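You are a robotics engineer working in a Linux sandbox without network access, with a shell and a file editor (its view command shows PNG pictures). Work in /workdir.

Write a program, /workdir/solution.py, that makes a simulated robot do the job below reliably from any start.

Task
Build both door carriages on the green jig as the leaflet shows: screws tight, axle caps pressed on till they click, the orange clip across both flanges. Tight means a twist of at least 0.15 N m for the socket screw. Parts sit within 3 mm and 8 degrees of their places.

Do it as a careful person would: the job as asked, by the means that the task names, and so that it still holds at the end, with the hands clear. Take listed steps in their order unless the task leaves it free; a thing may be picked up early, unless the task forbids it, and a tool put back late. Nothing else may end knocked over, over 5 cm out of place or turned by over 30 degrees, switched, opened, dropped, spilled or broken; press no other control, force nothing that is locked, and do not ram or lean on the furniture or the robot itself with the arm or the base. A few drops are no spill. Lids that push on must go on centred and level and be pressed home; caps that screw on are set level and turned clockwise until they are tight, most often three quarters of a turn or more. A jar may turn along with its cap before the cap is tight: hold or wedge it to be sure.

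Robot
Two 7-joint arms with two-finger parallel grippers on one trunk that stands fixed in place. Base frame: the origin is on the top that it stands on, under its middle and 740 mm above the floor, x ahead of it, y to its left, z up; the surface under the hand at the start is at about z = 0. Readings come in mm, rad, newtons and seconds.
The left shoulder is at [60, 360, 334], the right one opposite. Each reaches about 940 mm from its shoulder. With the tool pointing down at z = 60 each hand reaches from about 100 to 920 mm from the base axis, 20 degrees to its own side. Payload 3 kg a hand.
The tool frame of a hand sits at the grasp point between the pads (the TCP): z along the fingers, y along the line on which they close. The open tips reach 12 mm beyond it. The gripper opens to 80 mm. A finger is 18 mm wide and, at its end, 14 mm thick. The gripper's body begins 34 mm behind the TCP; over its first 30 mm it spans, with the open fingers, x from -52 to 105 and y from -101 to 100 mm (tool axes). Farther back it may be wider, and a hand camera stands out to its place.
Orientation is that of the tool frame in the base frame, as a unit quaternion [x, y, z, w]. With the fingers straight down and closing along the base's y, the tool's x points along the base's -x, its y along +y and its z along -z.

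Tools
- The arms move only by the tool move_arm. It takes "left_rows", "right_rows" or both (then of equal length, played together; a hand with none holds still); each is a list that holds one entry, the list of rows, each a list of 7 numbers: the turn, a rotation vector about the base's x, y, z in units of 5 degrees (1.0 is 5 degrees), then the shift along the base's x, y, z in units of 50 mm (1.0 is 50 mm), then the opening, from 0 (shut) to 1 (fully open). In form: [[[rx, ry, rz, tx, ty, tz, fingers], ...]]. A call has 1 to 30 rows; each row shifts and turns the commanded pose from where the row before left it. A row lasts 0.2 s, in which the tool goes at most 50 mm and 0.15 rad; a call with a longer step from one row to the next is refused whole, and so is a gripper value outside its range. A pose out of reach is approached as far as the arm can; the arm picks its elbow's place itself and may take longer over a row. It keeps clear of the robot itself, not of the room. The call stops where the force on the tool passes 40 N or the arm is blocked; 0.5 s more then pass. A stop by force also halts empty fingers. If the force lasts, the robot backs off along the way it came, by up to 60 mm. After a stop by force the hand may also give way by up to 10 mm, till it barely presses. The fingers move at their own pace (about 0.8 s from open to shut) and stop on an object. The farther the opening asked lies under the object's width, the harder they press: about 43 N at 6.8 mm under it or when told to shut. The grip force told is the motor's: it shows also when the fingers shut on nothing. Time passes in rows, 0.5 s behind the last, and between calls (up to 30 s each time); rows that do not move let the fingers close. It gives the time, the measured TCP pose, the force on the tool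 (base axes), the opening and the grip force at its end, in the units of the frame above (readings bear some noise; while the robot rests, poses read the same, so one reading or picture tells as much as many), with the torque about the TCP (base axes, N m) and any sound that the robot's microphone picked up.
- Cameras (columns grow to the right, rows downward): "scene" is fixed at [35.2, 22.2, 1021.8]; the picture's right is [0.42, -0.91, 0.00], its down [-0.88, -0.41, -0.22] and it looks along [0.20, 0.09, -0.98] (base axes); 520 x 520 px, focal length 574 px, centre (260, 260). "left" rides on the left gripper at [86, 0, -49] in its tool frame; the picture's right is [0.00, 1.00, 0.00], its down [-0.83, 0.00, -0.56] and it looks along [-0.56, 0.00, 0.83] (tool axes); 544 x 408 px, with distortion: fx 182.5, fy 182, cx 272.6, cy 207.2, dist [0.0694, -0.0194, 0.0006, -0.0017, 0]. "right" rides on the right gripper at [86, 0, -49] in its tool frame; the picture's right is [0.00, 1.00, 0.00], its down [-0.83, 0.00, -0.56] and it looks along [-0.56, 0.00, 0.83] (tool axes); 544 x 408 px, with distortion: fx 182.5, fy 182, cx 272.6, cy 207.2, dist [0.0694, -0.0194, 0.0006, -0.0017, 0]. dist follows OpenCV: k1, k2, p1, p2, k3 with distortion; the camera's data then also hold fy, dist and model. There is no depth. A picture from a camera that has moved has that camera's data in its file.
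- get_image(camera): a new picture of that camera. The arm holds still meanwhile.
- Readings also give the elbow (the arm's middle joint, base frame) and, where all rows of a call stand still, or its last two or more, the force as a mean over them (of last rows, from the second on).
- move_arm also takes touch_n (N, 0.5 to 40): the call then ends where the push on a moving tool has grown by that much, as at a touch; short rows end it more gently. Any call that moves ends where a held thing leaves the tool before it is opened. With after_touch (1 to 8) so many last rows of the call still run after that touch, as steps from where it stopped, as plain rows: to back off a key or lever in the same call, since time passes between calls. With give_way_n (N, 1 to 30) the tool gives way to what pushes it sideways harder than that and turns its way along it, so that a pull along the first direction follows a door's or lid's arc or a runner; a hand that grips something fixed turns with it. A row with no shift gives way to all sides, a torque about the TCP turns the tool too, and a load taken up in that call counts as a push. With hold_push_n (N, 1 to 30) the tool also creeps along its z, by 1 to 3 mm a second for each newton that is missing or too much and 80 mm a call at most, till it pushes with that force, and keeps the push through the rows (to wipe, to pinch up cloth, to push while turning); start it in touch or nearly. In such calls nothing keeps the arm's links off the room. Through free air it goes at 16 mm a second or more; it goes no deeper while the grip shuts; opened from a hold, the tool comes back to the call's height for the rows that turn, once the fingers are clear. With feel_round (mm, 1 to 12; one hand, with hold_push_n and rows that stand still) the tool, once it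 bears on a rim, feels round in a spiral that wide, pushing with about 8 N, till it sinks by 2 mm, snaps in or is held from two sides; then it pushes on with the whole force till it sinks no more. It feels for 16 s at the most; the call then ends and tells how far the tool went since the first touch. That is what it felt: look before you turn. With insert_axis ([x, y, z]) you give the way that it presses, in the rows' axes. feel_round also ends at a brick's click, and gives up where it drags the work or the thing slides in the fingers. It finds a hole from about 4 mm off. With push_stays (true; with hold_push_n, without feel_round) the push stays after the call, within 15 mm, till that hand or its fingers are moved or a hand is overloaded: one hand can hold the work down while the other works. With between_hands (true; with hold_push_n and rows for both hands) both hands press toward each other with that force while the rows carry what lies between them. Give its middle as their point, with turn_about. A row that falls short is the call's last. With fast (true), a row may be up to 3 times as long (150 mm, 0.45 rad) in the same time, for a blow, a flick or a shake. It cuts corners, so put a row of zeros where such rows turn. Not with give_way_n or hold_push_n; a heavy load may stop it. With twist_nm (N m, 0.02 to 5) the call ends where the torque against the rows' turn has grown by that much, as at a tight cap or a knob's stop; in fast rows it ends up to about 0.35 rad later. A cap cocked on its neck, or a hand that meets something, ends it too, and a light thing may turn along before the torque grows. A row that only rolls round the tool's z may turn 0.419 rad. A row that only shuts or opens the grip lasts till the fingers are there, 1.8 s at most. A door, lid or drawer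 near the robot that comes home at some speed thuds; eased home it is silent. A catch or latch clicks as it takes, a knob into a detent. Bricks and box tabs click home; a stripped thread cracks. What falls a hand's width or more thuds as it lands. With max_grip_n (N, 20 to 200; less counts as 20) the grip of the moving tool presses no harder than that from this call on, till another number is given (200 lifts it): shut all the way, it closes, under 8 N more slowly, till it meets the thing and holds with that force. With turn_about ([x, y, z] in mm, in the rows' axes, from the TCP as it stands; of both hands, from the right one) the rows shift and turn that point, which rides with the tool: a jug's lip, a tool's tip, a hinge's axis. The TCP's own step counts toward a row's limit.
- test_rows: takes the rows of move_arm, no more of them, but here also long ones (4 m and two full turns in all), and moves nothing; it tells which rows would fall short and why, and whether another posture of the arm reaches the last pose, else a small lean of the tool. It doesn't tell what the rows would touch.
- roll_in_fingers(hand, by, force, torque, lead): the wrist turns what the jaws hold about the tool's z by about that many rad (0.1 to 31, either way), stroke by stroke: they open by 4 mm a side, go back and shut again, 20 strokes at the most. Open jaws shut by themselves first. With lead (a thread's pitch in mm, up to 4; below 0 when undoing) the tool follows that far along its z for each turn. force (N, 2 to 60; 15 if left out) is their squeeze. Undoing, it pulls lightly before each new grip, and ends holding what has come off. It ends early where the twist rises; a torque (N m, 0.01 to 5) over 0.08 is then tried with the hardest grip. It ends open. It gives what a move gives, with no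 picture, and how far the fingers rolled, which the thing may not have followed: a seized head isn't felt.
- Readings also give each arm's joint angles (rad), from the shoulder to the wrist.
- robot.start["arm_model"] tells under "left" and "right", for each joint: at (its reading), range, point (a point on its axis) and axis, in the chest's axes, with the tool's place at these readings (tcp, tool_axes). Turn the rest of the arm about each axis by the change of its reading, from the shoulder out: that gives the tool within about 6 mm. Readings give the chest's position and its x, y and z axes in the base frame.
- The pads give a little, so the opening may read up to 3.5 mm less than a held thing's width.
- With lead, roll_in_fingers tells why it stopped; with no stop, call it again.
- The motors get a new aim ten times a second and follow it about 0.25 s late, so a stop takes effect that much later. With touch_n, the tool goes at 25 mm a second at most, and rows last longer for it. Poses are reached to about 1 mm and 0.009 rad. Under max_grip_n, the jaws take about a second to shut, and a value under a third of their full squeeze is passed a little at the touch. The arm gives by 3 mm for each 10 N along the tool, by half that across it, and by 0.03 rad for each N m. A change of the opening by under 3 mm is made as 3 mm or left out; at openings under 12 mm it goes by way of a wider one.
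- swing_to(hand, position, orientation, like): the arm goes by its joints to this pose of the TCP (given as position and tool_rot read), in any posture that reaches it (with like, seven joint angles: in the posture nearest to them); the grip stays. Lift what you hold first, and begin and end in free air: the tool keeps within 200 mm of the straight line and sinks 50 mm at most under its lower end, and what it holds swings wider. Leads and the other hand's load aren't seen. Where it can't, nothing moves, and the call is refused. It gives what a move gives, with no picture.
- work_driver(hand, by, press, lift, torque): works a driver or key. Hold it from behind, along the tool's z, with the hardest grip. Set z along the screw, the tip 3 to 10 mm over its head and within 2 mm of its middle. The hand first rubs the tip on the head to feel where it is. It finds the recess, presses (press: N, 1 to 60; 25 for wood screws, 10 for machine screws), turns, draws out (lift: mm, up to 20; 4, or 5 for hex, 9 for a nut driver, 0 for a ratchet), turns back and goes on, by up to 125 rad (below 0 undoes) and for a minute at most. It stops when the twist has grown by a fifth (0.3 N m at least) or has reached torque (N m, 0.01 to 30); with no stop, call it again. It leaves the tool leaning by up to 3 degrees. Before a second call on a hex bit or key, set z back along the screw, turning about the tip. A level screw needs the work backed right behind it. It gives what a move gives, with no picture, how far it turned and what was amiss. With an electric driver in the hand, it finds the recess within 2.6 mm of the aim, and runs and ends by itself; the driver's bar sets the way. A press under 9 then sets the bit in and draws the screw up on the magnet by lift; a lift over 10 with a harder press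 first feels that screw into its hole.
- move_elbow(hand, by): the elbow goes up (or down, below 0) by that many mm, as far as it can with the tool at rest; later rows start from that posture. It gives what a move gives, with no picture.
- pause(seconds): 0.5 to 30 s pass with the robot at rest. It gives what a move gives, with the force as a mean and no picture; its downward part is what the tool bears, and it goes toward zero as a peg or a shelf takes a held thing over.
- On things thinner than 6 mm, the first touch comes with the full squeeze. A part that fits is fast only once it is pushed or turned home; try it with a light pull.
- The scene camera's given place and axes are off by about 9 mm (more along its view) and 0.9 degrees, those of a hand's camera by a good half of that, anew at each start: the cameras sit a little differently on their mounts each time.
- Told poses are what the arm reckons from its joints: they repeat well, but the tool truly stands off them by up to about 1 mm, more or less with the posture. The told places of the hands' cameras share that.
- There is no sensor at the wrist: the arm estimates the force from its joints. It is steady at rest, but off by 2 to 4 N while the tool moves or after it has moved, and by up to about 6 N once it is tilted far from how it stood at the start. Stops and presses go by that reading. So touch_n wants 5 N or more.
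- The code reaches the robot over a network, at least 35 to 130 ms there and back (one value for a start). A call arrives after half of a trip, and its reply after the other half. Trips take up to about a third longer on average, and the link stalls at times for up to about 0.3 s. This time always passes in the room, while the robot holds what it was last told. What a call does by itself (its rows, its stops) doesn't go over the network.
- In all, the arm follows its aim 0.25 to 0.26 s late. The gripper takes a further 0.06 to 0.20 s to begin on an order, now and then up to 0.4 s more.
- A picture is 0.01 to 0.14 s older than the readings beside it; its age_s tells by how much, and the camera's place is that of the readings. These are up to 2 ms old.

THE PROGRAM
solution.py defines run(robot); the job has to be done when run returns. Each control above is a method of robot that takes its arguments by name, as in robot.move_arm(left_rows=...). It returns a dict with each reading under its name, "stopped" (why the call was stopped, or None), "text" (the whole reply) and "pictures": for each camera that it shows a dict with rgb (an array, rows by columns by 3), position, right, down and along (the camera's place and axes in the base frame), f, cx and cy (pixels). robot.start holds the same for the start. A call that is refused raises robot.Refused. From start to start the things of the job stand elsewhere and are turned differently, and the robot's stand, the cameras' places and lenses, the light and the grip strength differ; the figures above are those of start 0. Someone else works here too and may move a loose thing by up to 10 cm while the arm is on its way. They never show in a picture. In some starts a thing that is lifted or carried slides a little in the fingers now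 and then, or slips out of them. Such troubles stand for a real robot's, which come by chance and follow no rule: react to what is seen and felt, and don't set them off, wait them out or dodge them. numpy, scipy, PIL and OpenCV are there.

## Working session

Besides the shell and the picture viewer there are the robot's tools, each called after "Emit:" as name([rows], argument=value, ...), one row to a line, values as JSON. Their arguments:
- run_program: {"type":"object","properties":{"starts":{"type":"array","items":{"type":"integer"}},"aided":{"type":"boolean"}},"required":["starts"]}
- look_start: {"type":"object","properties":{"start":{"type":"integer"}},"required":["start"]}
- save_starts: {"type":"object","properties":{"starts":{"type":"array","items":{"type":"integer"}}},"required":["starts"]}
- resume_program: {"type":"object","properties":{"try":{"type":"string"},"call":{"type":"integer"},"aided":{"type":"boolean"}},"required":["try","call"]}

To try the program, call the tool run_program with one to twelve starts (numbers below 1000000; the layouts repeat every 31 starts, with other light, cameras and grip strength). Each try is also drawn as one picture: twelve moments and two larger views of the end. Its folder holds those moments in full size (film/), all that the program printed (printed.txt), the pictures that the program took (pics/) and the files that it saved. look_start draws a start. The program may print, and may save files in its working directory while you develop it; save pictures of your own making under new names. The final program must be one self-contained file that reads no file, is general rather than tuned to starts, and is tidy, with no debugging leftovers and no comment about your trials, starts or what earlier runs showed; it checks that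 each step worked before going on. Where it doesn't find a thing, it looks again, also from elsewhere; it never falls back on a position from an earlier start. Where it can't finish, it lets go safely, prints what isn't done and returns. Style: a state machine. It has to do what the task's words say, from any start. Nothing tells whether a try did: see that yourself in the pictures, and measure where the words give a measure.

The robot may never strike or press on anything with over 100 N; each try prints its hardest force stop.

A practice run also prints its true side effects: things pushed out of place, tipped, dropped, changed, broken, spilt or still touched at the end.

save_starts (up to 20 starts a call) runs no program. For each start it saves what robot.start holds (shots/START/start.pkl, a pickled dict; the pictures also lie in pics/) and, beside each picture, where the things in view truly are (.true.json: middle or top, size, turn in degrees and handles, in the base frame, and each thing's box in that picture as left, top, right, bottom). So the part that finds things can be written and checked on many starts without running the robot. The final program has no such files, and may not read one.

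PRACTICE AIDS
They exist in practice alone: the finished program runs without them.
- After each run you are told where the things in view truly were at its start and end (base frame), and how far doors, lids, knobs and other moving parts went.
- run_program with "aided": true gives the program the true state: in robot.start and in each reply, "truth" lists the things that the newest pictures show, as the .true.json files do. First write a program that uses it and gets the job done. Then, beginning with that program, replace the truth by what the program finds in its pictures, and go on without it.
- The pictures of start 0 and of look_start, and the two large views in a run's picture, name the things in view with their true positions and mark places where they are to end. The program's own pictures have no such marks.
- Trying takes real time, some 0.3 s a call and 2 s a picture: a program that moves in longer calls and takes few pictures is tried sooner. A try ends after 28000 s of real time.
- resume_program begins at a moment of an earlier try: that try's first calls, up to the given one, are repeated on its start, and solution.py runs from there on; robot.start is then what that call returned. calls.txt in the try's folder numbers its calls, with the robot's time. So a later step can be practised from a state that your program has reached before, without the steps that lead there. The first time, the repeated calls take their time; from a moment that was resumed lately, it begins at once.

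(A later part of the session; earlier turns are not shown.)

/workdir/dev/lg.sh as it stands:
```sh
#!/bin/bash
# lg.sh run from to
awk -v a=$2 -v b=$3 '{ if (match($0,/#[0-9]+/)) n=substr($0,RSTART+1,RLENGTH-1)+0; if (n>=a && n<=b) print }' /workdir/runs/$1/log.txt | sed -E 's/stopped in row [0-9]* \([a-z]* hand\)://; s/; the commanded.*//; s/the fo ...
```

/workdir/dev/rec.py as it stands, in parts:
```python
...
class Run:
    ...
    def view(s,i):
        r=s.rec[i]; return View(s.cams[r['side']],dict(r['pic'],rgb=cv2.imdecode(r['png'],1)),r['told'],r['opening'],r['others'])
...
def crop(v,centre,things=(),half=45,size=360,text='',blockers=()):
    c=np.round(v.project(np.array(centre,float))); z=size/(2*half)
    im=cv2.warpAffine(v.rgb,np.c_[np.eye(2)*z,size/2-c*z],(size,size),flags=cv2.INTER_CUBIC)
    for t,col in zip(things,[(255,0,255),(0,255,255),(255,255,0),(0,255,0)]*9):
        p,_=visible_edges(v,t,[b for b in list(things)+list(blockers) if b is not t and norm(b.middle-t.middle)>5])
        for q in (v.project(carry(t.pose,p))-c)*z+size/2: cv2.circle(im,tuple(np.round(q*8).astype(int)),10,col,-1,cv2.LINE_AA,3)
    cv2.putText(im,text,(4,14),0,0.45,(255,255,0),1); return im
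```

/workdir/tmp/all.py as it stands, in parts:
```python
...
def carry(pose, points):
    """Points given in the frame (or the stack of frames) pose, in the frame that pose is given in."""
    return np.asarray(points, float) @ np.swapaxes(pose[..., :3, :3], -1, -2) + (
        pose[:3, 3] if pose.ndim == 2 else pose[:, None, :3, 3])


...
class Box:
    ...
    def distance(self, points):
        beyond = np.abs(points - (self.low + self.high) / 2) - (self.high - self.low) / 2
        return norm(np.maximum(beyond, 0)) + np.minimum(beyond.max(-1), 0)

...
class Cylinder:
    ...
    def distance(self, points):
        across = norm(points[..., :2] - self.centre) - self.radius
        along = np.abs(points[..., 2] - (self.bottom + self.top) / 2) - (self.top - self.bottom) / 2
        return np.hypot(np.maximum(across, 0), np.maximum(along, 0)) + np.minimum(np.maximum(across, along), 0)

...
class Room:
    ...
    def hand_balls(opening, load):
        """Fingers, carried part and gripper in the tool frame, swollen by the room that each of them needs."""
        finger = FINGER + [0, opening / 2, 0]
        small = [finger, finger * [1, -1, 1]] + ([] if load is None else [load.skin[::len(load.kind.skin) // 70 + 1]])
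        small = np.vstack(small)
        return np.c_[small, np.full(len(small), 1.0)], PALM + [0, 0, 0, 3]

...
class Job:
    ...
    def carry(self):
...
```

Emit:
run_program(starts=[93,94,95,96,97,98,99,100,101,102,103,104], aided=true)

```text
start 93: the program ran to its end; ended at 1029 s after 743 calls; force stops 1, the hardest at 40 N; side effects: none; picture: runs/048_start93/film.png
truly, at the start (base frame, mm): roller bracket middle [404.0, 149.0, 13.0], turned 7.0 degrees; anti-jump block middle [440.0, 8.0, 11.0], turned -119.0 degrees; door wheel middle [171.0, 408.0, 6.0], turned -71.0 degrees; door wheel middle [114.0, 156.0, 6.0], turned 113.0 degrees; roller bracket middle [483.0, 411.0, 13.0], turned -24.0 degrees; anti-jump block middle [259.0, -195.0, 11.0], turned 147.0 degrees; door wheel middle [323.0, 513.0, 6.0], turned -16.0 degrees; door wheel middle [185.0, 267.0, 6.0], turned 18.0 degrees; pair clip middle [112.0, -17.0, 9.0], turned 62.0 degrees; socket screw middle [398.0, -57.0, 5.0], turned -107.0 degrees; axle cap middle [18.0, -170.0, 6.0], turned -62.0 degrees; axle cap middle [89.0, -105.0, 6.0], turned 14.0 degrees; socket screw middle [336.0, -25.0, 5.0], turned -139.0 degrees; axle cap middle [351.0, -168.0, 6.0], turned 144.0 degrees; axle cap middle [356.0, -90.0, 6.0], turned -47.0 degrees; leaflet middle [601.0, 89.0, 133.0], turned -90.0 degrees
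truly, at the end (base frame, mm): roller bracket middle [266.0, 155.0, 31.0], turned -90.0 degrees; anti-jump block middle [273.0, 6.0, 33.0], turned -89.0 degrees; door wheel middle [282.0, -32.0, 30.0], turned 54.0 degrees; door wheel middle [282.0, 118.0, 30.0], turned -141.0 degrees; roller bracket middle [266.0, 5.0, 31.0], turned -90.0 degrees; anti-jump block middle [273.0, 155.0, 33.0], turned -90.0 degrees; door wheel middle [282.0, 43.0, 30.0], turned -137.0 degrees; door wheel middle [282.0, 192.0, 30.0], turned 137.0 degrees; pair clip middle [234.0, 80.0, 42.0], turned -90.0 degrees; socket screw middle [260.0, 155.0, 31.0], turned -27.0 degrees; axle cap middle [282.0, -32.0, 43.0], turned -46.0 degrees; axle cap middle [282.0, 42.0, 43.0], turned -64.0 degrees; socket screw middle [260.0, 5.0, 31.0], turned -27.0 degrees; axle cap middle [282.0, 118.0, 43.0], turned 145.0 degrees; axle cap middle [282.0, 192.0, 43.0], turned -31.0 degrees; screw holder middle [290.0, -337.0, 16.0], turned -109.0 degrees
Both carriages are built.
clock 1029 real 1485 cpu 62 calls 743 stage 5 search 1 inspect 1 shove 0 approach 23
#86 STAGE bracket: the part left the fingers
#103 APPROACH bracket: the left arm cannot get at the wheel

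start 94: the program ran to its end; ended at 1087 s after 803 calls; force stops 0; side effects: none; picture: runs/048_start94/film.png
truly, at the start (base frame, mm): roller bracket middle [132.0, 63.0, 13.0], turned -21.0 degrees; anti-jump block middle [220.0, -495.0, 11.0], turned -79.0 degrees; door wheel middle [258.0, 81.0, 6.0], turned -119.0 degrees; door wheel middle [372.0, 73.0, 6.0], turned -142.0 degrees; roller bracket middle [444.0, -85.0, 13.0], turned -129.0 degrees; anti-jump block middle [270.0, -358.0, 11.0], turned -4.0 degrees; door wheel middle [494.0, 172.0, 6.0], turned 83.0 degrees; door wheel middle [463.0, 430.0, 6.0], turned 15.0 degrees; pair clip middle [140.0, -171.0, 9.0], turned 23.0 degrees; socket screw middle [145.0, -163.0, 22.0], turned 146.0 degrees; axle cap middle [447.0, -272.0, 6.0], turned 112.0 degrees; axle cap middle [221.0, -289.0, 6.0], turned -40.0 degrees; socket screw middle [491.0, -210.0, 6.0], turned -14.0 degrees; axle cap middle [416.0, -208.0, 6.0], turned 98.0 degrees; axle cap middle [550.0, -401.0, 6.0], turned 174.0 degrees; leaflet middle [638.0, -69.0, 133.0], turned -93.0 degrees
truly, at the end (base frame, mm): roller bracket middle [317.0, -195.0, 31.0], turned -90.0 degrees; anti-jump block middle [324.0, -195.0, 33.0], turned -90.0 degrees; door wheel middle [332.0, -81.0, 30.0], turned 157.0 degrees; door wheel middle [332.0, -7.0, 30.0], turned -82.0 degrees; roller bracket middle [317.0, -45.0, 31.0], turned -90.0 degrees; anti-jump block middle [324.0, -45.0, 33.0], turned -90.0 degrees; door wheel middle [332.0, -158.0, 30.0], turned 125.0 degrees; door wheel middle [332.0, -232.0, 30.0], turned 15.0 degrees; pair clip middle [286.0, -120.0, 42.0], turned 90.0 degrees; socket screw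 middle [310.0, -195.0, 31.0], turned -12.0 degrees; axle cap middle [332.0, -82.0, 43.0], turned 112.0 degrees; axle cap middle [332.0, -232.0, 43.0], turned -47.0 degrees; socket screw middle [310.0, -45.0, 31.0], turned -28.0 degrees; axle cap middle [332.0, -8.0, 43.0], turned 158.0 degrees; axle cap middle [332.0, -158.0, 43.0], turned -96.0 degrees; hex key middle [325.0, -535.0, 54.0], turned -89.0 degrees
Both carriages are built.
clock 1087 real 1567 cpu 66 calls 803 stage 4 search 5 inspect 5 shove 0 approach 30
#131 CARRY block: the part left the fingers
#523 CARRY wheel: the part left the fingers
#546 CARRY wheel: the part left the fingers
#620 CARRY wheel: the part left the fingers
#645 CARRY wheel: the part left the fingers

start 95: the program ran to its end; ended at 1012 s after 775 calls; force stops 0; side effects: none; picture: runs/048_start95/film.png
truly, at the start (base frame, mm): roller bracket middle [363.0, 513.0, 13.0], turned -34.0 degrees; anti-jump block middle [227.0, 121.0, 11.0], turned -23.0 degrees; door wheel middle [201.0, 191.0, 6.0], turned -92.0 degrees; door wheel middle [235.0, 496.0, 6.0], turned -63.0 degrees; roller bracket middle [490.0, 376.0, 13.0], turned -79.0 degrees; anti-jump block middle [575.0, -232.0, 11.0], turned -45.0 degrees; door wheel middle [439.0, 252.0, 6.0], turned 44.0 degrees; door wheel middle [228.0, 593.0, 6.0], turned 23.0 degrees; pair clip middle [363.0, -119.0, 9.0], turned 11.0 degrees; socket screw middle [283.0, -146.0, 5.0], turned -14.0 degrees; axle cap middle [262.0, -260.0, 6.0], turned -7.0 degrees; axle cap middle [183.0, -275.0, 6.0], turned 77.0 degrees; axle cap middle [424.0, -2.0, 6.0], turned -58.0 degrees; axle cap middle [137.0, -134.0, 6.0], turned 159.0 degrees; leaflet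 middle [614.0, 49.0, 133.0], turned -92.0 degrees
truly, at the end (base frame, mm): roller bracket middle [317.0, 155.0, 31.0], turned -90.0 degrees; anti-jump block middle [324.0, 155.0, 33.0], turned -90.0 degrees; door wheel middle [332.0, 192.0, 30.0], turned -32.0 degrees; door wheel middle [332.0, -32.0, 30.0], turned -171.0 degrees; roller bracket middle [317.0, 5.0, 31.0], turned -90.0 degrees; anti-jump block middle [324.0, 5.0, 33.0], turned -89.0 degrees; door wheel middle [332.0, 118.0, 30.0], turned 44.0 degrees; door wheel middle [332.0, 42.0, 30.0], turned -127.0 degrees; pair clip middle [285.0, 81.0, 42.0], turned 90.0 degrees; axle cap middle [332.0, 118.0, 43.0], turned 36.0 degrees; axle cap middle [332.0, -32.0, 43.0], turned 105.0 degrees; socket screw middle [310.0, 5.0, 31.0], turned 22.0 degrees; axle cap middle [332.0, 192.0, 43.0], turned -107.0 degrees; axle cap middle [332.0, 42.0, 43.0], turned 173.0 degrees; hex key middle [415.0, -379.0, 54.0], turned -72.0 degrees; screw holder middle [400.0, -331.0, 16.0], turned -72.0 degrees
Both carriages are built.
clock 1012 real 1482 cpu 66 calls 774 stage 6 search 0 inspect 2 shove 1 approach 25
#92 PICK bracket: the fingers did not close on the screw
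#703 CARRY cap: swing_to was refused: it found no way there; nothing moved

start 96: the program ran to its end; ended at 1019 s after 748 calls; force stops 0; side effects: none; picture: runs/048_start96/film.png
truly, at the start (base frame, mm): roller bracket middle [271.0, 306.0, 13.0], turned -5.0 degrees; door wheel middle [423.0, 398.0, 6.0], turned 143.0 degrees; door wheel middle [437.0, 91.0, 6.0], turned 32.0 degrees; roller bracket middle [446.0, 278.0, 13.0], turned -46.0 degrees; anti-jump block middle [415.0, -464.0, 11.0], turned -36.0 degrees; door wheel middle [334.0, 188.0, 6.0], turned -24.0 degrees; door wheel middle [260.0, 552.0, 6.0], turned 89.0 degrees; pair clip middle [426.0, -161.0, 9.0], turned -160.0 degrees; socket screw middle [438.0, -309.0, 5.0], turned -40.0 degrees; axle cap middle [339.0, -271.0, 6.0], turned -40.0 degrees; socket screw middle [392.0, -286.0, 5.0], turned -60.0 degrees; axle cap middle [372.0, -222.0, 6.0], turned -171.0 degrees; leaflet middle [600.0, -51.0, 133.0], turned -91.0 degrees; hex key middle [332.0, -472.0, 54.0], turned -94.0 degrees; screw holder middle [336.0, -423.0, 16.0], turned -94.0 degrees
truly, at the end (base frame, mm): roller bracket middle [267.0, -95.0, 31.0], turned -90.0 degrees; anti-jump block middle [274.0, -95.0, 33.0], turned -90.0 degrees; door wheel middle [282.0, -58.0, 30.0], turned 69.0 degrees; door wheel middle [282.0, 18.0, 30.0], turned -27.0 degrees; roller bracket middle [267.0, 55.0, 31.0], turned -90.0 degrees; anti-jump block middle [274.0, 55.0, 33.0], turned -89.0 degrees; door wheel middle [282.0, 92.0, 30.0], turned 13.0 degrees; door wheel middle [282.0, -133.0, 30.0], turned -31.0 degrees; pair clip middle [235.0, -21.0, 42.0], turned 90.0 degrees; socket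 screw middle [260.0, -95.0, 31.0], turned -4.0 degrees; axle cap middle [282.0, 18.0, 43.0], turned -22.0 degrees; axle cap middle [282.0, -58.0, 43.0], turned 161.0 degrees; socket screw middle [260.0, 55.0, 31.0], turned -28.0 degrees; axle cap middle [282.0, -132.0, 43.0], turned -72.0 degrees; axle cap middle [282.0, 92.0, 43.0], turned 172.0 degrees; hex key middle [332.0, -472.0, 54.0], turned -94.0 degrees
Both carriages are built.
clock 1019 real 1498 cpu 48 calls 748 stage 5 search 0 inspect 0 shove 0 approach 23

start 97: the program ran to its end; ended at 922 s after 691 calls; force stops 1, the hardest at 40 N; side effects: none; picture: runs/048_start97/film.png
truly, at the start (base frame, mm): roller bracket middle [435.0, 501.0, 13.0], turned -108.0 degrees; anti-jump block middle [369.0, -321.0, 11.0], turned 136.0 degrees; door wheel middle [313.0, 556.0, 6.0], turned -153.0 degrees; door wheel middle [143.0, 260.0, 6.0], turned 4.0 degrees; roller bracket middle [321.0, 376.0, 13.0], turned -108.0 degrees; anti-jump block middle [449.0, 99.0, 11.0], turned -10.0 degrees; door wheel middle [414.0, 225.0, 6.0], turned -171.0 degrees; door wheel middle [498.0, 328.0, 6.0], turned -114.0 degrees; pair clip middle [390.0, -213.0, 9.0], turned 120.0 degrees; socket screw middle [211.0, -270.0, 5.0], turned -112.0 degrees; axle cap middle [500.0, 48.0, 6.0], turned -179.0 degrees; axle cap middle [171.0, -159.0, 6.0], turned 67.0 degrees; socket screw middle [272.0, -393.0, 5.0], turned -45.0 degrees; axle cap middle [284.0, -314.0, 6.0], turned 73.0 degrees; axle cap middle [180.0, -7.0, 6.0], turned 16.0 degrees; hex key middle [535.0, -277.0, 54.0], turned -59.0 degrees
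truly, at the end (base frame, mm): roller bracket middle [317.0, 155.0, 31.0], turned -90.0 degrees; anti-jump block middle [324.0, 5.0, 33.0], turned -90.0 degrees; door wheel middle [332.0, 118.0, 30.0], turned 72.0 degrees; door wheel middle [332.0, -31.0, 30.0], turned -10.0 degrees; roller bracket middle [316.0, 5.0, 31.0], turned -90.0 degrees; anti-jump block middle [324.0, 154.0, 33.0], turned -90.0 degrees; door wheel middle [332.0, 192.0, 30.0], turned -143.0 degrees; door wheel middle [332.0, 43.0, 30.0], turned -159.0 degrees; pair clip middle [285.0, 80.0, 42.0], turned 89.0 degrees; socket screw middle [310.0, 5.0, 31.0], turned -39.0 degrees; axle cap middle [332.0, 118.0, 43.0], turned -104.0 degrees; axle cap middle [332.0, 43.0, 43.0], turned 53.0 degrees; socket screw middle [310.0, 155.0, 31.0], turned -8.0 degrees; axle cap middle [332.0, -31.0, 43.0], turned 72.0 degrees; axle cap middle [332.0, 192.0, 43.0], turned -27.0 degrees
Both carriages are built.
clock 922 real 1391 cpu 45 calls 691 stage 3 search 0 inspect 1 shove 0 approach 20
#167 APPROACH screw: stopped in row 21 (right hand): the arm was blocked (arm near the robo

start 98: the program ran to its end; ended at 1040 s after 745 calls; force stops 0; side effects: none; picture: runs/048_start98/film.png
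truly, at the start (base frame, mm): roller bracket middle [488.0, 327.0, 13.0], turned -96.0 degrees; anti-jump block middle [479.0, -226.0, 11.0], turned 127.0 degrees; door wheel middle [179.0, 177.0, 6.0], turned 69.0 degrees; door wheel middle [516.0, 437.0, 6.0], turned -33.0 degrees; roller bracket middle [241.0, 344.0, 13.0], turned 43.0 degrees; anti-jump block middle [151.0, -155.0, 11.0], turned -94.0 degrees; door wheel middle [313.0, 237.0, 6.0], turned 135.0 degrees; door wheel middle [439.0, 162.0, 6.0], turned -28.0 degrees; pair clip middle [453.0, 10.0, 9.0], turned -17.0 degrees; socket screw middle [178.0, -108.0, 5.0], turned -71.0 degrees; axle cap middle [272.0, -229.0, 6.0], turned -74.0 degrees; axle cap middle [123.0, -228.0, 6.0], turned 164.0 degrees; socket screw middle [238.0, -301.0, 6.0], turned 146.0 degrees; axle cap middle [151.0, -35.0, 6.0], turned 149.0 degrees; axle cap middle [185.0, -375.0, 6.0], turned -7.0 degrees; leaflet middle [623.0, 29.0, 133.0], turned -93.0 degrees
truly, at the end (base frame, mm): roller bracket middle [317.0, 105.0, 31.0], turned -90.0 degrees; anti-jump block middle [324.0, 105.0, 33.0], turned -90.0 degrees; door wheel middle [332.0, -82.0, 30.0], turned 84.0 degrees; door wheel middle [332.0, -8.0, 30.0], turned -78.0 degrees; roller bracket middle [316.0, -45.0, 31.0], turned -89.0 degrees; anti-jump block middle [324.0, -45.0, 33.0], turned -90.0 degrees; door wheel middle [332.0, 68.0, 30.0], turned 132.0 degrees; door wheel middle [333.0, 142.0, 30.0], turned 17.0 degrees; pair clip middle [285.0, 30.0, 42.0], turned -91.0 degrees; socket screw middle [310.0, 105.0, 31.0], turned -38.0 degrees; axle cap middle [332.0, -8.0, 43.0], turned -88.0 degrees; axle cap middle [332.0, -82.0, 43.0], turned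 -15.0 degrees; socket screw middle [310.0, -45.0, 31.0], turned -6.0 degrees; axle cap middle [332.0, 68.0, 43.0], turned 74.0 degrees; axle cap middle [332.0, 142.0, 43.0], turned 100.0 degrees; hex key middle [385.0, -361.0, 54.0], turned -98.0 degrees
Both carriages are built.
clock 1040 real 1548 cpu 54 calls 745 stage 5 search 1 inspect 2 shove 0 approach 21
#112 STAGE bracket: the part left the fingers

start 99: the program ran to its end; ended at 1023 s after 733 calls; force stops 0; side effects: none; picture: runs/048_start99/film.png
truly, at the start (base frame, mm): roller bracket middle [172.0, 183.0, 13.0], turned 119.0 degrees; anti-jump block middle [439.0, 176.0, 11.0], turned -99.0 degrees; door wheel middle [494.0, 413.0, 6.0], turned 77.0 degrees; door wheel middle [294.0, 385.0, 6.0], turned 66.0 degrees; roller bracket middle [210.0, 602.0, 13.0], turned -169.0 degrees; anti-jump block middle [425.0, 18.0, 11.0], turned -130.0 degrees; door wheel middle [465.0, 285.0, 6.0], turned -113.0 degrees; door wheel middle [340.0, 642.0, 6.0], turned -175.0 degrees; pair clip middle [230.0, -139.0, 9.0], turned -19.0 degrees; socket screw middle [200.0, -265.0, 5.0], turned -21.0 degrees; axle cap middle [86.0, -89.0, 6.0], turned -65.0 degrees; axle cap middle [355.0, -64.0, 6.0], turned 64.0 degrees; socket screw middle [494.0, -103.0, 5.0], turned -122.0 degrees; axle cap middle [171.0, -33.0, 6.0], turned 48.0 degrees; axle cap middle [267.0, -251.0, 6.0], turned 65.0 degrees; leaflet middle [641.0, 115.0, 133.0], turned -92.0 degrees
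truly, at the end (base frame, mm): roller bracket middle [317.0, 255.0, 31.0], turned -90.0 degrees; anti-jump block middle [324.0, 104.0, 33.0], turned -90.0 degrees; door wheel middle [332.0, 142.0, 30.0], turned 47.0 degrees; door wheel middle [333.0, 68.0, 30.0], turned 111.0 degrees; roller bracket middle [317.0, 105.0, 31.0], turned -90.0 degrees; anti-jump block middle [323.0, 255.0, 33.0], turned -89.0 degrees; door wheel middle [332.0, 293.0, 30.0], turned -157.0 degrees; door wheel middle [332.0, 218.0, 30.0], turned 48.0 degrees; pair clip middle [285.0, 180.0, 42.0], turned 90.0 degrees; socket screw middle [310.0, 255.0, 31.0], turned -1.0 degrees; axle cap middle [332.0, 68.0, 43.0], turned 14.0 degrees; axle cap middle [332.0, 292.0, 43.0], turned 77.0 degrees; socket screw middle [310.0, 105.0, 31.0], turned -2.0 degrees; axle cap middle [332.0, 218.0, 43.0], turned 18.0 degrees; axle cap middle [332.0, 142.0, 43.0], turned 19.0 degrees
Both carriages are built.
clock 1023 real 1533 cpu 57 calls 733 stage 4 search 2 inspect 3 shove 0 approach 23
#66 PICK bracket: the part left the fingers
#106 APPROACH bracket: the bracket is not where it was
#669 STAGE cap: the part left the fingers

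start 100: the program ran to its end; ended at 911 s after 671 calls; force stops 0; side effects: none; picture: runs/048_start100/film.png
truly, at the start (base frame, mm): roller bracket middle [197.0, 526.0, 13.0], turned -16.0 degrees; anti-jump block middle [467.0, 133.0, 11.0], turned -99.0 degrees; door wheel middle [129.0, 170.0, 6.0], turned 27.0 degrees; door wheel middle [224.0, 250.0, 6.0], turned 170.0 degrees; roller bracket middle [507.0, 527.0, 13.0], turned -51.0 degrees; anti-jump block middle [152.0, -58.0, 11.0], turned -135.0 degrees; door wheel middle [466.0, 678.0, 6.0], turned -111.0 degrees; door wheel middle [318.0, 681.0, 6.0], turned -79.0 degrees; pair clip middle [448.0, 14.0, 9.0], turned 58.0 degrees; socket screw middle [273.0, -233.0, 5.0], turned -115.0 degrees; axle cap middle [214.0, -272.0, 6.0], turned 62.0 degrees; axle cap middle [372.0, -73.0, 6.0], turned 139.0 degrees; socket screw middle [278.0, -317.0, 5.0], turned 135.0 degrees; axle cap middle [233.0, 76.0, 6.0], turned -6.0 degrees; axle cap middle [289.0, -52.0, 6.0], turned 59.0 degrees; leaflet middle [647.0, 161.0, 133.0], turned -91.0 degrees
truly, at the end (base frame, mm): roller bracket middle [317.0, 105.0, 31.0], turned -90.0 degrees; anti-jump block middle [323.0, 255.0, 33.0], turned -90.0 degrees; door wheel middle [332.0, 291.0, 30.0], turned -138.0 degrees; door wheel middle [332.0, 217.0, 30.0], turned 94.0 degrees; roller bracket middle [317.0, 255.0, 31.0], turned -90.0 degrees; anti-jump block middle [324.0, 105.0, 33.0], turned -90.0 degrees; door wheel middle [332.0, 67.0, 30.0], turned 157.0 degrees; door wheel middle [332.0, 142.0, 30.0], turned 146.0 degrees; pair clip middle [285.0, 180.0, 42.0], turned 91.0 degrees; socket screw middle [310.0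, 255.0, 31.0], turned -29.0 degrees; axle cap middle [332.0, 68.0, 43.0], turned 92.0 degrees; axle cap middle [332.0, 142.0, 43.0], turned 167.0 degrees; socket screw middle [310.0, 105.0, 31.0], turned -3.0 degrees; axle cap middle [332.0, 292.0, 43.0], turned 69.0 degrees; axle cap middle [332.0, 218.0, 43.0], turned 71.0 degrees
Both carriages are built.
clock 911 real 1381 cpu 42 calls 671 stage 3 search 0 inspect 0 shove 0 approach 18

start 101: the program ran to its end; ended at 978 s after 714 calls; force stops 0; side effects: none; picture: runs/048_start101/film.png
truly, at the start (base frame, mm): roller bracket middle [216.0, 293.0, 13.0], turned -22.0 degrees; anti-jump block middle [172.0, -42.0, 11.0], turned -66.0 degrees; door wheel middle [288.0, 460.0, 6.0], turned -156.0 degrees; door wheel middle [376.0, 512.0, 6.0], turned -146.0 degrees; roller bracket middle [387.0, 316.0, 13.0], turned -176.0 degrees; anti-jump block middle [223.0, 54.0, 11.0], turned 55.0 degrees; door wheel middle [505.0, 123.0, 6.0], turned 131.0 degrees; door wheel middle [300.0, 526.0, 6.0], turned -170.0 degrees; pair clip middle [415.0, 126.0, 9.0], turned 93.0 degrees; socket screw middle [460.0, -111.0, 5.0], turned 29.0 degrees; axle cap middle [258.0, -201.0, 6.0], turned -21.0 degrees; axle cap middle [444.0, -52.0, 6.0], turned -82.0 degrees; socket screw middle [296.0, 95.0, 24.0], turned 110.0 degrees; axle cap middle [485.0, -379.0, 6.0], turned 55.0 degrees; axle cap middle [234.0, -250.0, 6.0], turned -106.0 degrees; leaflet middle [652.0, 94.0, 133.0], turned -91.0 degrees
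truly, at the end (base frame, mm): roller bracket middle [316.0, 5.0, 31.0], turned -90.0 degrees; anti-jump block middle [324.0, 155.0, 33.0], turned -90.0 degrees; door wheel middle [332.0, -32.0, 30.0], turned 40.0 degrees; door wheel middle [332.0, 119.0, 30.0], turned 102.0 degrees; roller bracket middle [317.0, 155.0, 31.0], turned -90.0 degrees; anti-jump block middle [323.0, 6.0, 33.0], turned -89.0 degrees; door wheel middle [332.0, 192.0, 30.0], turned 83.0 degrees; door wheel middle [332.0, 42.0, 30.0], turned 110.0 degrees; pair clip middle [285.0, 80.0, 42.0], turned 89.0 degrees; socket screw middle [310.0, 5.0, 31.0], turned -23.0 degrees; axle cap middle [332.0, 42.0, 43.0], turned -35.0 degrees; axle cap middle [332.0, 192.0, 43.0], turned -68.0 degrees; socket screw middle [310.0, 155.0, 31.0], turned -32.0 degrees; axle cap middle [332.0, 118.0, 43.0], turned 82.0 degrees; axle cap middle [332.0, -32.0, 43.0], turned -72.0 degrees
Both carriages are built.
clock 978 real 1491 cpu 45 calls 712 stage 2 search 1 inspect 1 shove 0 approach 22
#452 CARRY wheel: the part left the fingers
#457 CHECK wheel: the wheel on the left axle of the left bracket does not sit in its pla
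#560 APPROACH wheel: swing_to was refused: it found no way there; nothing moved
#565 APPROACH wheel: swing_to was refused: it found no way there; nothing moved

start 102: the program ran to its end; ended at 1031 s after 729 calls; force stops 0; side effects: none; picture: runs/048_start102/film.png
truly, at the start (base frame, mm): roller bracket middle [174.0, 196.0, 13.0], turned -76.0 degrees; anti-jump block middle [460.0, 114.0, 11.0], turned 1.0 degrees; door wheel middle [428.0, 191.0, 6.0], turned -2.0 degrees; door wheel middle [414.0, 548.0, 6.0], turned -81.0 degrees; roller bracket middle [282.0, 512.0, 13.0], turned -74.0 degrees; anti-jump block middle [504.0, -226.0, 11.0], turned -140.0 degrees; door wheel middle [538.0, 530.0, 6.0], turned 36.0 degrees; door wheel middle [486.0, 451.0, 6.0], turned -23.0 degrees; pair clip middle [259.0, -146.0, 9.0], turned -111.0 degrees; socket screw middle [211.0, -48.0, 5.0], turned -145.0 degrees; axle cap middle [194.0, -54.0, 6.0], turned 43.0 degrees; axle cap middle [204.0, -97.0, 6.0], turned 43.0 degrees; socket screw middle [505.0, -60.0, 5.0], turned 54.0 degrees; axle cap middle [214.0, 15.0, 6.0], turned -80.0 degrees; axle cap middle [459.0, 26.0, 6.0], turned -47.0 degrees; leaflet middle [639.0, 86.0, 133.0], turned -93.0 degrees
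truly, at the end (base frame, mm): roller bracket middle [316.0, 205.0, 31.0], turned -90.0 degrees; anti-jump block middle [323.0, 205.0, 33.0], turned -90.0 degrees; door wheel middle [332.0, 242.0, 30.0], turned -92.0 degrees; door wheel middle [332.0, 168.0, 30.0], turned 160.0 degrees; roller bracket middle [317.0, 55.0, 31.0], turned -90.0 degrees; anti-jump block middle [324.0, 54.0, 33.0], turned -90.0 degrees; door wheel middle [332.0, 92.0, 30.0], turned 96.0 degrees; door wheel middle [332.0, 18.0, 30.0], turned -62.0 degrees; pair clip middle [285.0, 131.0, 42.0], turned 90.0 degrees; socket screw middle [310.0, 205.0, 31.0], turned -27.0 degrees; axle cap middle [332.0, 168.0, 43.0], turned 58.0 degrees; axle cap middle [332.0, 92.0, 43.0], turned 88.0 degrees; socket screw middle [310.0, 55.0, 31.0], turned -27.0 degrees; axle cap middle [332.0, 18.0, 43.0], turned -157.0 degrees; axle cap middle [332.0, 242.0, 43.0], turned -16.0 degrees
Both carriages are built.
clock 1031 real 1494 cpu 48 calls 728 stage 4 search 1 inspect 1 shove 0 approach 21
#532 PICK wheel: the part left the fingers
#689 CARRY clip: swing_to was refused: it found no way there; nothing moved

start 103: the program ran to its end; ended at 1038 s after 717 calls; force stops 1, the hardest at 40 N; side effects: none; picture: runs/048_start103/film.png
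truly, at the start (base frame, mm): roller bracket middle [245.0, 306.0, 13.0], turned 8.0 degrees; anti-jump block middle [195.0, -225.0, 11.0], turned 29.0 degrees; door wheel middle [169.0, 60.0, 6.0], turned -58.0 degrees; door wheel middle [345.0, 350.0, 6.0], turned 150.0 degrees; roller bracket middle [255.0, 464.0, 13.0], turned 75.0 degrees; anti-jump block middle [236.0, 61.0, 11.0], turned 25.0 degrees; door wheel middle [493.0, 410.0, 6.0], turned 157.0 degrees; door wheel middle [411.0, 306.0, 6.0], turned 119.0 degrees; pair clip middle [437.0, -109.0, 9.0], turned 134.0 degrees; socket screw middle [466.0, -219.0, 5.0], turned -158.0 degrees; axle cap middle [503.0, -138.0, 6.0], turned 81.0 degrees; axle cap middle [262.0, -337.0, 6.0], turned -117.0 degrees; socket screw middle [301.0, -364.0, 5.0], turned -118.0 degrees; axle cap middle [231.0, -81.0, 6.0], turned -170.0 degrees; axle cap middle [343.0, -453.0, 6.0], turned 134.0 degrees; leaflet middle [596.0, 105.0, 133.0], turned -90.0 degrees
truly, at the end (base frame, mm): roller bracket middle [316.0, -95.0, 31.0], turned -90.0 degrees; anti-jump block middle [323.0, -95.0, 33.0], turned -90.0 degrees; door wheel middle [332.0, 92.0, 30.0], turned 152.0 degrees; door wheel middle [332.0, -58.0, 30.0], turned 119.0 degrees; roller bracket middle [316.0, 55.0, 31.0], turned -90.0 degrees; anti-jump block middle [323.0, 55.0, 33.0], turned -90.0 degrees; door wheel middle [331.0, -132.0, 30.0], turned 82.0 degrees; door wheel middle [332.0, 18.0, 30.0], turned 105.0 degrees; pair clip middle [285.0, -21.0, 42.0], turned 90.0 degrees; socket screw middle [310.0, 55.0, 31.0], turned -16.0 degrees; axle cap middle [332.0, -58.0, 43.0], turned 109.0 degrees; axle cap middle [332.0, -132.0, 43.0], turned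 -131.0 degrees; socket screw middle [310.0, -95.0, 31.0], turned -1.0 degrees; axle cap middle [332.0, 92.0, 43.0], turned 101.0 degrees; axle cap middle [332.0, 18.0, 43.0], turned -120.0 degrees; hex key middle [470.0, -406.0, 54.0], turned -61.0 degrees
Both carriages are built.
clock 1038 real 1544 cpu 55 calls 717 stage 5 search 0 inspect 1 shove 0 approach 22
#52 APPROACH bracket: the bracket is not where it was

start 104: the program ran to its end; ended at 1090 s after 761 calls; force stops 0; side effects: none; picture: runs/048_start104/film.png
truly, at the start (base frame, mm): roller bracket middle [173.0, 68.0, 13.0], turned -106.0 degrees; anti-jump block middle [443.0, -165.0, 11.0], turned 7.0 degrees; door wheel middle [512.0, 334.0, 6.0], turned -10.0 degrees; roller bracket middle [424.0, 190.0, 13.0], turned -149.0 degrees; anti-jump block middle [216.0, -486.0, 11.0], turned 63.0 degrees; door wheel middle [413.0, -69.0, 6.0], turned 4.0 degrees; door wheel middle [182.0, 200.0, 6.0], turned 168.0 degrees; pair clip middle [419.0, -271.0, 9.0], turned -179.0 degrees; socket screw middle [405.0, -378.0, 5.0], turned -23.0 degrees; axle cap middle [255.0, -317.0, 6.0], turned 162.0 degrees; socket screw middle [371.0, -330.0, 5.0], turned -72.0 degrees; axle cap middle [228.0, -201.0, 6.0], turned -46.0 degrees; axle cap middle [310.0, -323.0, 6.0], turned 61.0 degrees; hex key middle [483.0, -488.0, 54.0], turned -74.0 degrees; leaflet middle [617.0, -74.0, 133.0], turned -88.0 degrees; screw holder middle [469.0, -440.0, 16.0], turned -74.0 degrees
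truly, at the end (base frame, mm): roller bracket middle [316.0, -195.0, 31.0], turned -90.0 degrees; anti-jump block middle [323.0, -45.0, 33.0], turned -90.0 degrees; door wheel middle [332.0, -232.0, 30.0], turned 37.0 degrees; door wheel middle [332.0, -82.0, 30.0], turned -71.0 degrees; roller bracket middle [316.0, -45.0, 31.0], turned -90.0 degrees; anti-jump block middle [323.0, -196.0, 33.0], turned -90.0 degrees; door wheel middle [332.0, -8.0, 30.0], turned -116.0 degrees; door wheel middle [332.0, -159.0, 30.0], turned 168.0 degrees; pair clip middle [285.0, -120.0, 42.0], turned 90.0 degrees; socket screw middle [310.0, -45.0, 31.0], turned -35.0 degrees; axle cap middle [332.0, -82.0, 43.0], turned 127.0 degrees; axle cap middle [332.0, -232.0, 43.0], turned -123.0 degrees; socket screw middle [310.0, -195.0, 31.0], turned -37.0 degrees; axle cap middle [332.0, -8.0, 43.0], turned -120.0 degrees; axle cap middle [332.0, -158.0, 43.0], turned -149.0 degrees; hex key middle [483.0, -488.0, 54.0], turned -74.0 degrees
Both carriages are built.
clock 1090 real 1534 cpu 64 calls 761 stage 6 search 1 inspect 1 shove 0 approach 24
#125 CARRY bracket: the part left the fingers
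```

```bash
cd /workdir; grep -h "refit screw" runs/048_start95/log.txt | tail -2 | cut -c1-220; grep -h "arm was blocked" runs/048_start97/log.txt | cut -c1-420; dev/lg.sh 048_start97 163 172 | grep -v refit; for s in 93 97 103; do echo == $s; grep -n "force on the tool passed\|passed 40\|overload" runs/048_start$s/log.txt | cut -c1-330; done; grep -h -o "stopped in row [0-9]* ([a-z]* hand): [^'\"]*" runs/048_start*/log.txt | sed -E 's/stopped in row [0-9]* \([a-z]* hand\)://' | cut -c1-70 | sort | uniq -c
```

```text
    refit screw ['SETTLED'] moved [0.0, 0.0, 0.0] turn [0.0, 0.0, 0.0] sup 0.00 out 0.12 fill 0.00 -> [310.5, 4.5, 31.0] -90.5 TRUE d=[-0.5, 0.5, -0.0] yaw=22.0 tilt=0
    refit screw ['SETTLED'] moved [-0.5, 0.4, 0.0] turn [0.0, -0.0, -0.0] sup 0.85 out 0.54 fill 0.32 -> [310.0, 4.9, 31.0] -90.5 TRUE d=[-0.0, 0.1, -0.0] yaw=22.0 tilt=0
      #167 252.8 move_ r n=22  at [292.8, -384.4, 81.9] F[0.3, 0.7, 0.0] op 27.8  ["stopped in row 21 (right hand): the arm was blocked (arm near the robot's body); the commanded pose is now the measured one"]
  !! TROUBLE stopped in row 21 (right hand): the arm was blocked (arm near the robot's body); the commanded pose is now the measured one
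 #163 245.2 l n=20  at [302,625.4,258.4] F[2,-0.1,1.4] op 28.3  
 #164 247.1 swing l n=0  at [274.5,641.4,264.2] F[0.3,0.3,0.6] op 28.3  
 #165 248.1 l n=2  at [244.3,654.7,270.2] F[0.2,-0.6,-0.8] op 28.3  
 #166 test every row is in reach
 #167 252.8 r n=22  at [292.8,-384.4,81.9] F[0.3,0.7,0] op 27.8  [" the arm was blocked (arm near the robot's body)
 !! TROUBLE  the arm was blocked (arm near the robot's body)
== RECOVER screw in the left bracket #167
 #168 254.4 r n=5  at [298.3,-368.5,128.8] F[0.5,0.4,0.3] op 27.8  
== CHOOSE screw in the left bracket #168
== INSPECT screw in the left bracket #168
 #169 256.4 r n=7  at [322.4,-364,56.2] F[-0.9,0.5,1.3] op 79.9  
 #170 look r [45]
 #171 258.5 r n=7  at [314.6,-393.5,72.3] F[0.8,0.3,0.5] op 79.9  
 #172 look r [46]
== 93
862:      #622 869.7 move_ l n=1  at [282.2, 190.5, 49.6] F[0.5, 0.3, 0.4] op 18.4  ['stopped in row 1 (left hand): the force on the tool passed its limit at 40 N (the readings are from after the stop); the commanded pose is now the mea']
== 97
515:      #379 518.8 move_ r n=1  at [310.1, 4.1, 53.0] F[-2.6, 2.3, 3.9] op 10.6 T[-0.23, -0.23, 0.02] g41.1 ['stopped in row 1 (right hand): the force on the tool passed its limit at 40 N (the readings are from after the stop); the commanded pose is now the me']
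== 103
588:      #435 659.9 move_ r n=1  at [310.3, -95.5, 52.1] F[-0.9, -0.4, -0.4] op 10.5 T[0.11, 0.06, 0.05] g41.3 ['stopped in row 1 (right hand): the force on the tool passed its limit at 40 N (the readings are from after the stop); the commanded pose is now the me']
     62  it sank and bears again, or is held from two sides; the commanded pos
      2  the arm was blocked (arm near the robot
     80  the force on the tool changed by as much as was asked; the commanded 
      3  the force on the tool passed its limit at 40 N (the readings are from
     12  the held thing left the tool; the commanded pose is now the measured 
     72  the torque grew by the amount asked; the commanded pose is now the me
```

```bash
cd /workdir; dev/lg.sh 048_start93 616 626 | grep -v refit; grep "refit screw" runs/048_start95/log.txt | tail -4 | cut -c1-220; grep -h "hardest press" -r runs/048_start93/printed.txt runs/048_start93/calls.txt | head; for r in runs/048_start9[3-6]; do awk '/== FIT cap/{f=1} /== CHECK/{f=0} f' $r/log.txt | grep -v "refit\|look" | sed -E 's/stopped in row [0-9]* \([a-z]* hand\)://; s/; the commanded.*//; s/the force on the tool changed by as much as was asked/TOUCH/; s/^ +/ /; s/move_ //' | grep -A1 -E "touch_n|feel" | cut -c1-170 | head -12; done
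```

```text
 #616 look l [94]
 #617 863.5 l n=2  at [282.4,190.8,63.1] F[1.2,-1.4,0.1] op 15.0  
== FIT cap on the left axle of the left bracket #617
 #618 look l [95]
 #619 864.6 l n=2  at [282.5,190.7,63.1] F[1.5,-1.9,0.2] op 15.0  
 #620 866.3 l n=6 {'touch_n': 7.0} at [282.5,190.3,52.6] F[0.7,-0.8,0] op 15.0  
 #621 869.0 l n=3 {'hold_push_n': 25,'feel_round': 4} at [282,190.6,49.5] F[1,-2.5,-1.5] op 15.0  ['the left tool went since the first touch: [-0.6,0.2,-2.8]','heard: snap',' it sank and bears again,o
 #622 869.7 l n=1  at [282.2,190.5,49.6] F[0.5,0.3,0.4] op 18.4  [' the force on the tool passed its limit at 40 N (the readings are from after the stop)
 #623 871.3 l n=5  at [281.8,186.8,89.9] F[1.4,-0.4,0.1] op 22.8  
== CHECK cap on the left axle of the left bracket #623
 #624 look l [96]
== CHOOSE cap on the left axle of the left bracket #624
 grip cap [351.7,-168.5,5.1] left direct=True yaw -90 tilt 0 shove False astray False at [0,0,14.5] w 16 op 31.0 cost 0.8 cpu 0.6
== APPROACH cap on the right axle of the left bracket #624
 #625 test every row is in reach
 #626 874.8 l n=11  at [350.6,-168.7,69.1] F[0.1,0.7,-0.3] op 30.9  
    refit screw ['STEADY'] moved [-0.1, -0.2, 0.0] turn [0.0, -0.0, 0.0] sup 0.47 out 0.38 fill 0.51 -> [310.5, 4.3, 31.0] -90.5 TRUE d=[-0.5, 0.7, -0.0] yaw=21.0 tilt=0
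    refit screw ['SETTLED'] moved [-0.4, -0.1, -0.0] turn [0.0, -0.0, 0.0] sup 0.91 out 0.45 fill 0.29 -> [309.8, 154.5, 31.0] -90.2 TRUE d=[0.2, 0.5, -0.0] yaw=-7.0 tilt=0
    refit screw ['SETTLED'] moved [0.0, 0.0, 0.0] turn [0.0, 0.0, 0.0] sup 0.00 out 0.12 fill 0.00 -> [310.5, 4.5, 31.0] -90.5 TRUE d=[-0.5, 0.5, -0.0] yaw=22.0 tilt=0
    refit screw ['SETTLED'] moved [-0.5, 0.4, 0.0] turn [0.0, -0.0, -0.0] sup 0.85 out 0.54 fill 0.32 -> [310.0, 4.9, 31.0] -90.5 TRUE d=[-0.0, 0.1, -0.0] yaw=22.0 tilt=0
 #620 866.3 l n=6 {'touch_n': 7.0} at [282.5, 190.3, 52.6] F[0.7, -0.8, 0.0] op 15.0  
 #621 869.0 l n=3 {'hold_push_n': 25, 'feel_round': 4} at [282.0, 190.6, 49.5] F[1.0, -2.5, -1.5] op 15.0  ['the left tool went since the first touch: [-0.6, 0.2, -2.8]',
 #622 869.7 l n=1  at [282.2, 190.5, 49.6] F[0.5, 0.3, 0.4] op 18.4  [' the force on the tool passed its limit at 40 N (the readings are from after the stop)
--
 #639 889.0 l n=6 {'touch_n': 7.0} at [280.8, 117.3, 52.6] F[0.6, 0.2, -0.1] op 15.0  [" TOUCH
 #640 891.1 l n=3 {'hold_push_n': 25, 'feel_round': 4} at [281.2, 117.6, 50.8] F[1.9, -0.4, -1.7] op 15.0  ['the left tool went since the first touch: [0.1, 0.2, -1.5]', 
 #641 892.1 l n=1  at [281.2, 117.6, 50.6] F[1.1, -0.8, -0.6] op 22.1  
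--
 #663 918.4 l n=6 {'touch_n': 7.0} at [281.0, 41.0, 52.9] F[2.3, 1.8, 2.3] op 15.0  
 #664 921.4 l n=3 {'hold_push_n': 25, 'feel_round': 4} at [281.5, 40.9, 49.5] F[1.1, 1.2, 1.1] op 15.0  ['the left tool went since the first touch: [0.5, 0.1, -3.1]', 'he
 #665 922.9 l n=1  at [281.5, 40.9, 49.6] F[1.4, 1.4, 0.8] op 22.8  
--
 #701 950.0 l n=6 {'touch_n': 7.0} at [332.6, -8.8, 51.9] F[-2.1, 0.5, 2.0] op 14.6  
 #702 952.1 l n=3 {'hold_push_n': 25, 'feel_round': 4} at [332.3, -8.5, 50.3] F[-2.2, 0.4, 1.6] op 14.6  ['the left tool went since the first touch: [-0.6, 0.2, -1.0]', '
 #703 953.0 l n=1  at [332.3, -8.5, 50.2] F[-2.0, 0.4, 1.7] op 22.5  
--
 #723 974.5 l n=6 {'touch_n': 7.0} at [332.5, -82.2, 51.6] F[-2.6, -0.7, 1.0] op 14.6  
 #724 976.7 l n=3 {'hold_push_n': 25, 'feel_round': 4} at [332.5, -82.9, 50.2] F[-4.2, 0.2, 2.5] op 14.6  ['the left tool went since the first touch: [-0.4, 0.0, -1.2]', 
 #725 977.7 l n=1  at [332.5, -82.9, 50.1] F[-3.5, -0.2, 1.2] op 22.5  
--
 #746 1007.5 r n=6 {'touch_n': 7.0} at [332.8, -157.5, 51.7] F[-0.7, 1.7, 3.4] op 14.8  [" TOUCH
 #747 1010.5 r n=3 {'hold_push_n': 25, 'feel_round': 4} at [332.2, -158.3, 50.7] F[-0.2, 2.6, -0.5] op 14.8  ['the right tool went since the first touch: [-0.5, -0.9, -0.
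 #748 1011.5 r n=1  at [332.2, -158.3, 50.6] F[-0.4, 1.3, 0.8] op 22.9  
--
 #627 823.5 l n=6 {'touch_n': 7.0} at [333.6, 191.5, 51.1] F[-2.5, 2.6, 2.8] op 14.7  
 #628 825.5 l n=3 {'hold_push_n': 25, 'feel_round': 4} at [333.0, 191.6, 49.1] F[-1.4, 3.1, -2.9] op 14.5  ['the left tool went since the first touch: [-0.5, 0.1, -2.1]',
 #629 826.9 l n=1  at [333.1, 191.5, 49.8] F[-1.0, 2.4, -1.1] op 22.5  
--
 #649 852.4 l n=6 {'touch_n': 7.0} at [332.3, 117.7, 50.7] F[0.9, 2.0, 0.2] op 15.0  
 #650 854.7 l n=3 {'hold_push_n': 25, 'feel_round': 4} at [332.4, 117.9, 48.8] F[1.8, 1.9, -1.4] op 15.0  ['the left tool went since the first touch: [0.0, -0.1, -1.5]', 
 #651 855.6 l n=1  at [332.5, 117.9, 48.8] F[1.5, 2.4, 1.3] op 23.0  
--
 #669 876.5 l n=6 {'touch_n': 7.0} at [332.5, 41.6, 52.5] F[1.6, -1.2, 0.7] op 14.7  
 #670 878.7 l n=3 {'hold_push_n': 25, 'feel_round': 4} at [332.8, 41.6, 51.4] F[-1.6, 2.8, 3.9] op 14.7  ['the left tool went since the first touch: [-0.2, 0.1, -1.0]', '
 #671 880.1 l n=1  at [332.8, 41.6, 51.4] F[0.1, 0.9, 0.4] op 22.8  
--
 #624 855.8 l n=6 {'touch_n': 7.0} at [282.2, 92.9, 52.8] F[3.3, 1.6, 0.6] op 15.3  [" TOUCH
 #625 858.0 l n=3 {'hold_push_n': 25, 'feel_round': 4} at [282.0, 93.1, 50.7] F[2.2, 2.9, -1.7] op 15.0  ['the left tool went since the first touch: [-0.3, 0.2, -1.6]', '
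 #626 859.8 l n=1  at [282.0, 93.0, 50.7] F[0.9, 2.7, 0.4] op 22.1  
--
 #647 882.9 l n=6 {'touch_n': 7.0} at [282.3, 18.7, 56.6] F[2.5, 1.2, -0.7] op 14.6  [" TOUCH
 #648 885.4 l n=3 {'hold_push_n': 25, 'feel_round': 4} at [282.1, 19.2, 49.0] F[1.2, 1.8, -1.3] op 14.6  ['the left tool went since the first touch: [-0.6, 0.6, -2.5]', '
 #649 886.3 l n=1  at [282.3, 18.7, 50.3] F[1.2, 0.8, 1.4] op 22.8  
--
 #672 911.4 l n=6 {'touch_n': 7.0} at [282.3, -59.1, 53.3] F[2.9, 1.1, 1.0] op 15.0  
 #673 913.7 l n=3 {'hold_push_n': 25, 'feel_round': 4} at [282.2, -59.6, 49.6] F[2.6, 2.7, 0.0] op 15.0  ['the left tool went since the first touch: [-0.3, 0.1, -3.1]', '
 #674 915.1 l n=1  at [282.3, -59.6, 49.6] F[2.1, 2.5, 1.8] op 22.8  
--
```

```bash
cd /workdir; cat > tmp/t1.py <<'E'
import sys; sys.path.insert(0,'/workdir/dev')
from rec import *
R=Run('048_start93'); r=R.rec[95]; print(r['told']); 
room,arms=R.room(95); a=room.working
pose=a.pose.copy(); pose[:3,3]+=np.array([282,190.6,49.5])-r['told'][:3,3]
for op in (15,18.4,22.5):
    small,palm=room.hand_balls(op,None)
    P=carry(pose,small[:,:3]); Q=carry(pose,palm[:,:3])
    print(op,[(t.kind.name,round(t.distance(P).min(),1),round((t.distance(Q)-palm[:,3]).min(),1)) for t in room.things if t.distance(P).min()<10 or (t.distance(Q)-palm[:,3]).min()<10])
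ims=[crop(R.view(i),[282,191,40],half=100,size=500) for i in (95,96)]
cv2.imwrite('tmp/a.png',np.hstack(ims)[:,:,::-1])
E
python tmp/t1.py; grep -n "def seating" -A32 src/70_plan.py
```

```text
[[  0.    1.    0.  282.4]
 [  1.   -0.    0.2 190.8]
 [  0.2   0.   -1.   63.1]
 [  0.    0.    0.    1. ]]
15 [('bracket', np.float64(3.0), np.float64(33.4)), ('wheel', np.float64(-0.3), np.float64(42.2))]
18.4 [('bracket', np.float64(4.7), np.float64(33.4)), ('wheel', np.float64(-0.3), np.float64(42.2))]
22.5 [('bracket', np.float64(6.8), np.float64(33.4)), ('wheel', np.float64(-0.3), np.float64(42.2))]
319:    def seating(self, arm, load, width, place, least=0.0):
320-        """The best pose for the tool with the part on its seat: cost, turn of the part, and posture above it."""
321-        turns = np.arange(0, 360, load.kind.period or 15)
322-        if not load.kind.period:
323-            turns = turns - heading(inverse(load.pose) @ frame(yaw=90)) + 90
324-        poses = np.array([place.seat @ frame(yaw=turn) @ inverse(load.pose) for turn in turns])
325-        low, room = self.free(arm, shifted(poses, (place.drop + 3.5 * (load.kind is SCREW)) * UP), loosened(width))
326-        hovers = shifted(poses, place.hover * UP)
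327-        high, above = self.free(arm, hovers, width, load, seeds=low)
328-        across = np.abs(poses[:, :3, 1] @ place.seat[:3, 1])
329-        askew = {WHEEL: 1 - across, CAP: 1 - across, SCREW: across}.get(load.kind, 0)
330-        costs = 0.4 * self.effort(arm, high, hovers) + 3 * askew
331-        costs += 0.2 * np.maximum(10 - above, 0) - 3 * np.minimum(room, 0)
332-        costs[np.minimum(room, above) < least] = np.inf
333-        best = np.argmin(costs)
334-        return costs[best], turns[best], high[best]
335-
336-    def direct(self, thing, place):
337-        """The best grip in which the part can go straight to its place, or None."""
338-        if thing.astray is not None:
339-            return None
340-        best, seatings = None, {}
341-        for grip in self.grips(thing, FITTING_SCREW if thing.kind is SCREW else FITTING):
342-            if best and grip.cost > best.cost:
343-                break
344-            load = grip.load
345-            key = grip.arm, np.round(load.pose[:3, 0 if load.kind.period else 2:], 1).tobytes()
346-            if key not in seatings:
347-                seatings[key] = self.seating(grip.arm, load, grip.width, place)[0]
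348-            grip.cost += seatings[key]
349-            if grip.cost < (best.cost if best else np.inf):
350-                best = grip
351-        return best
```

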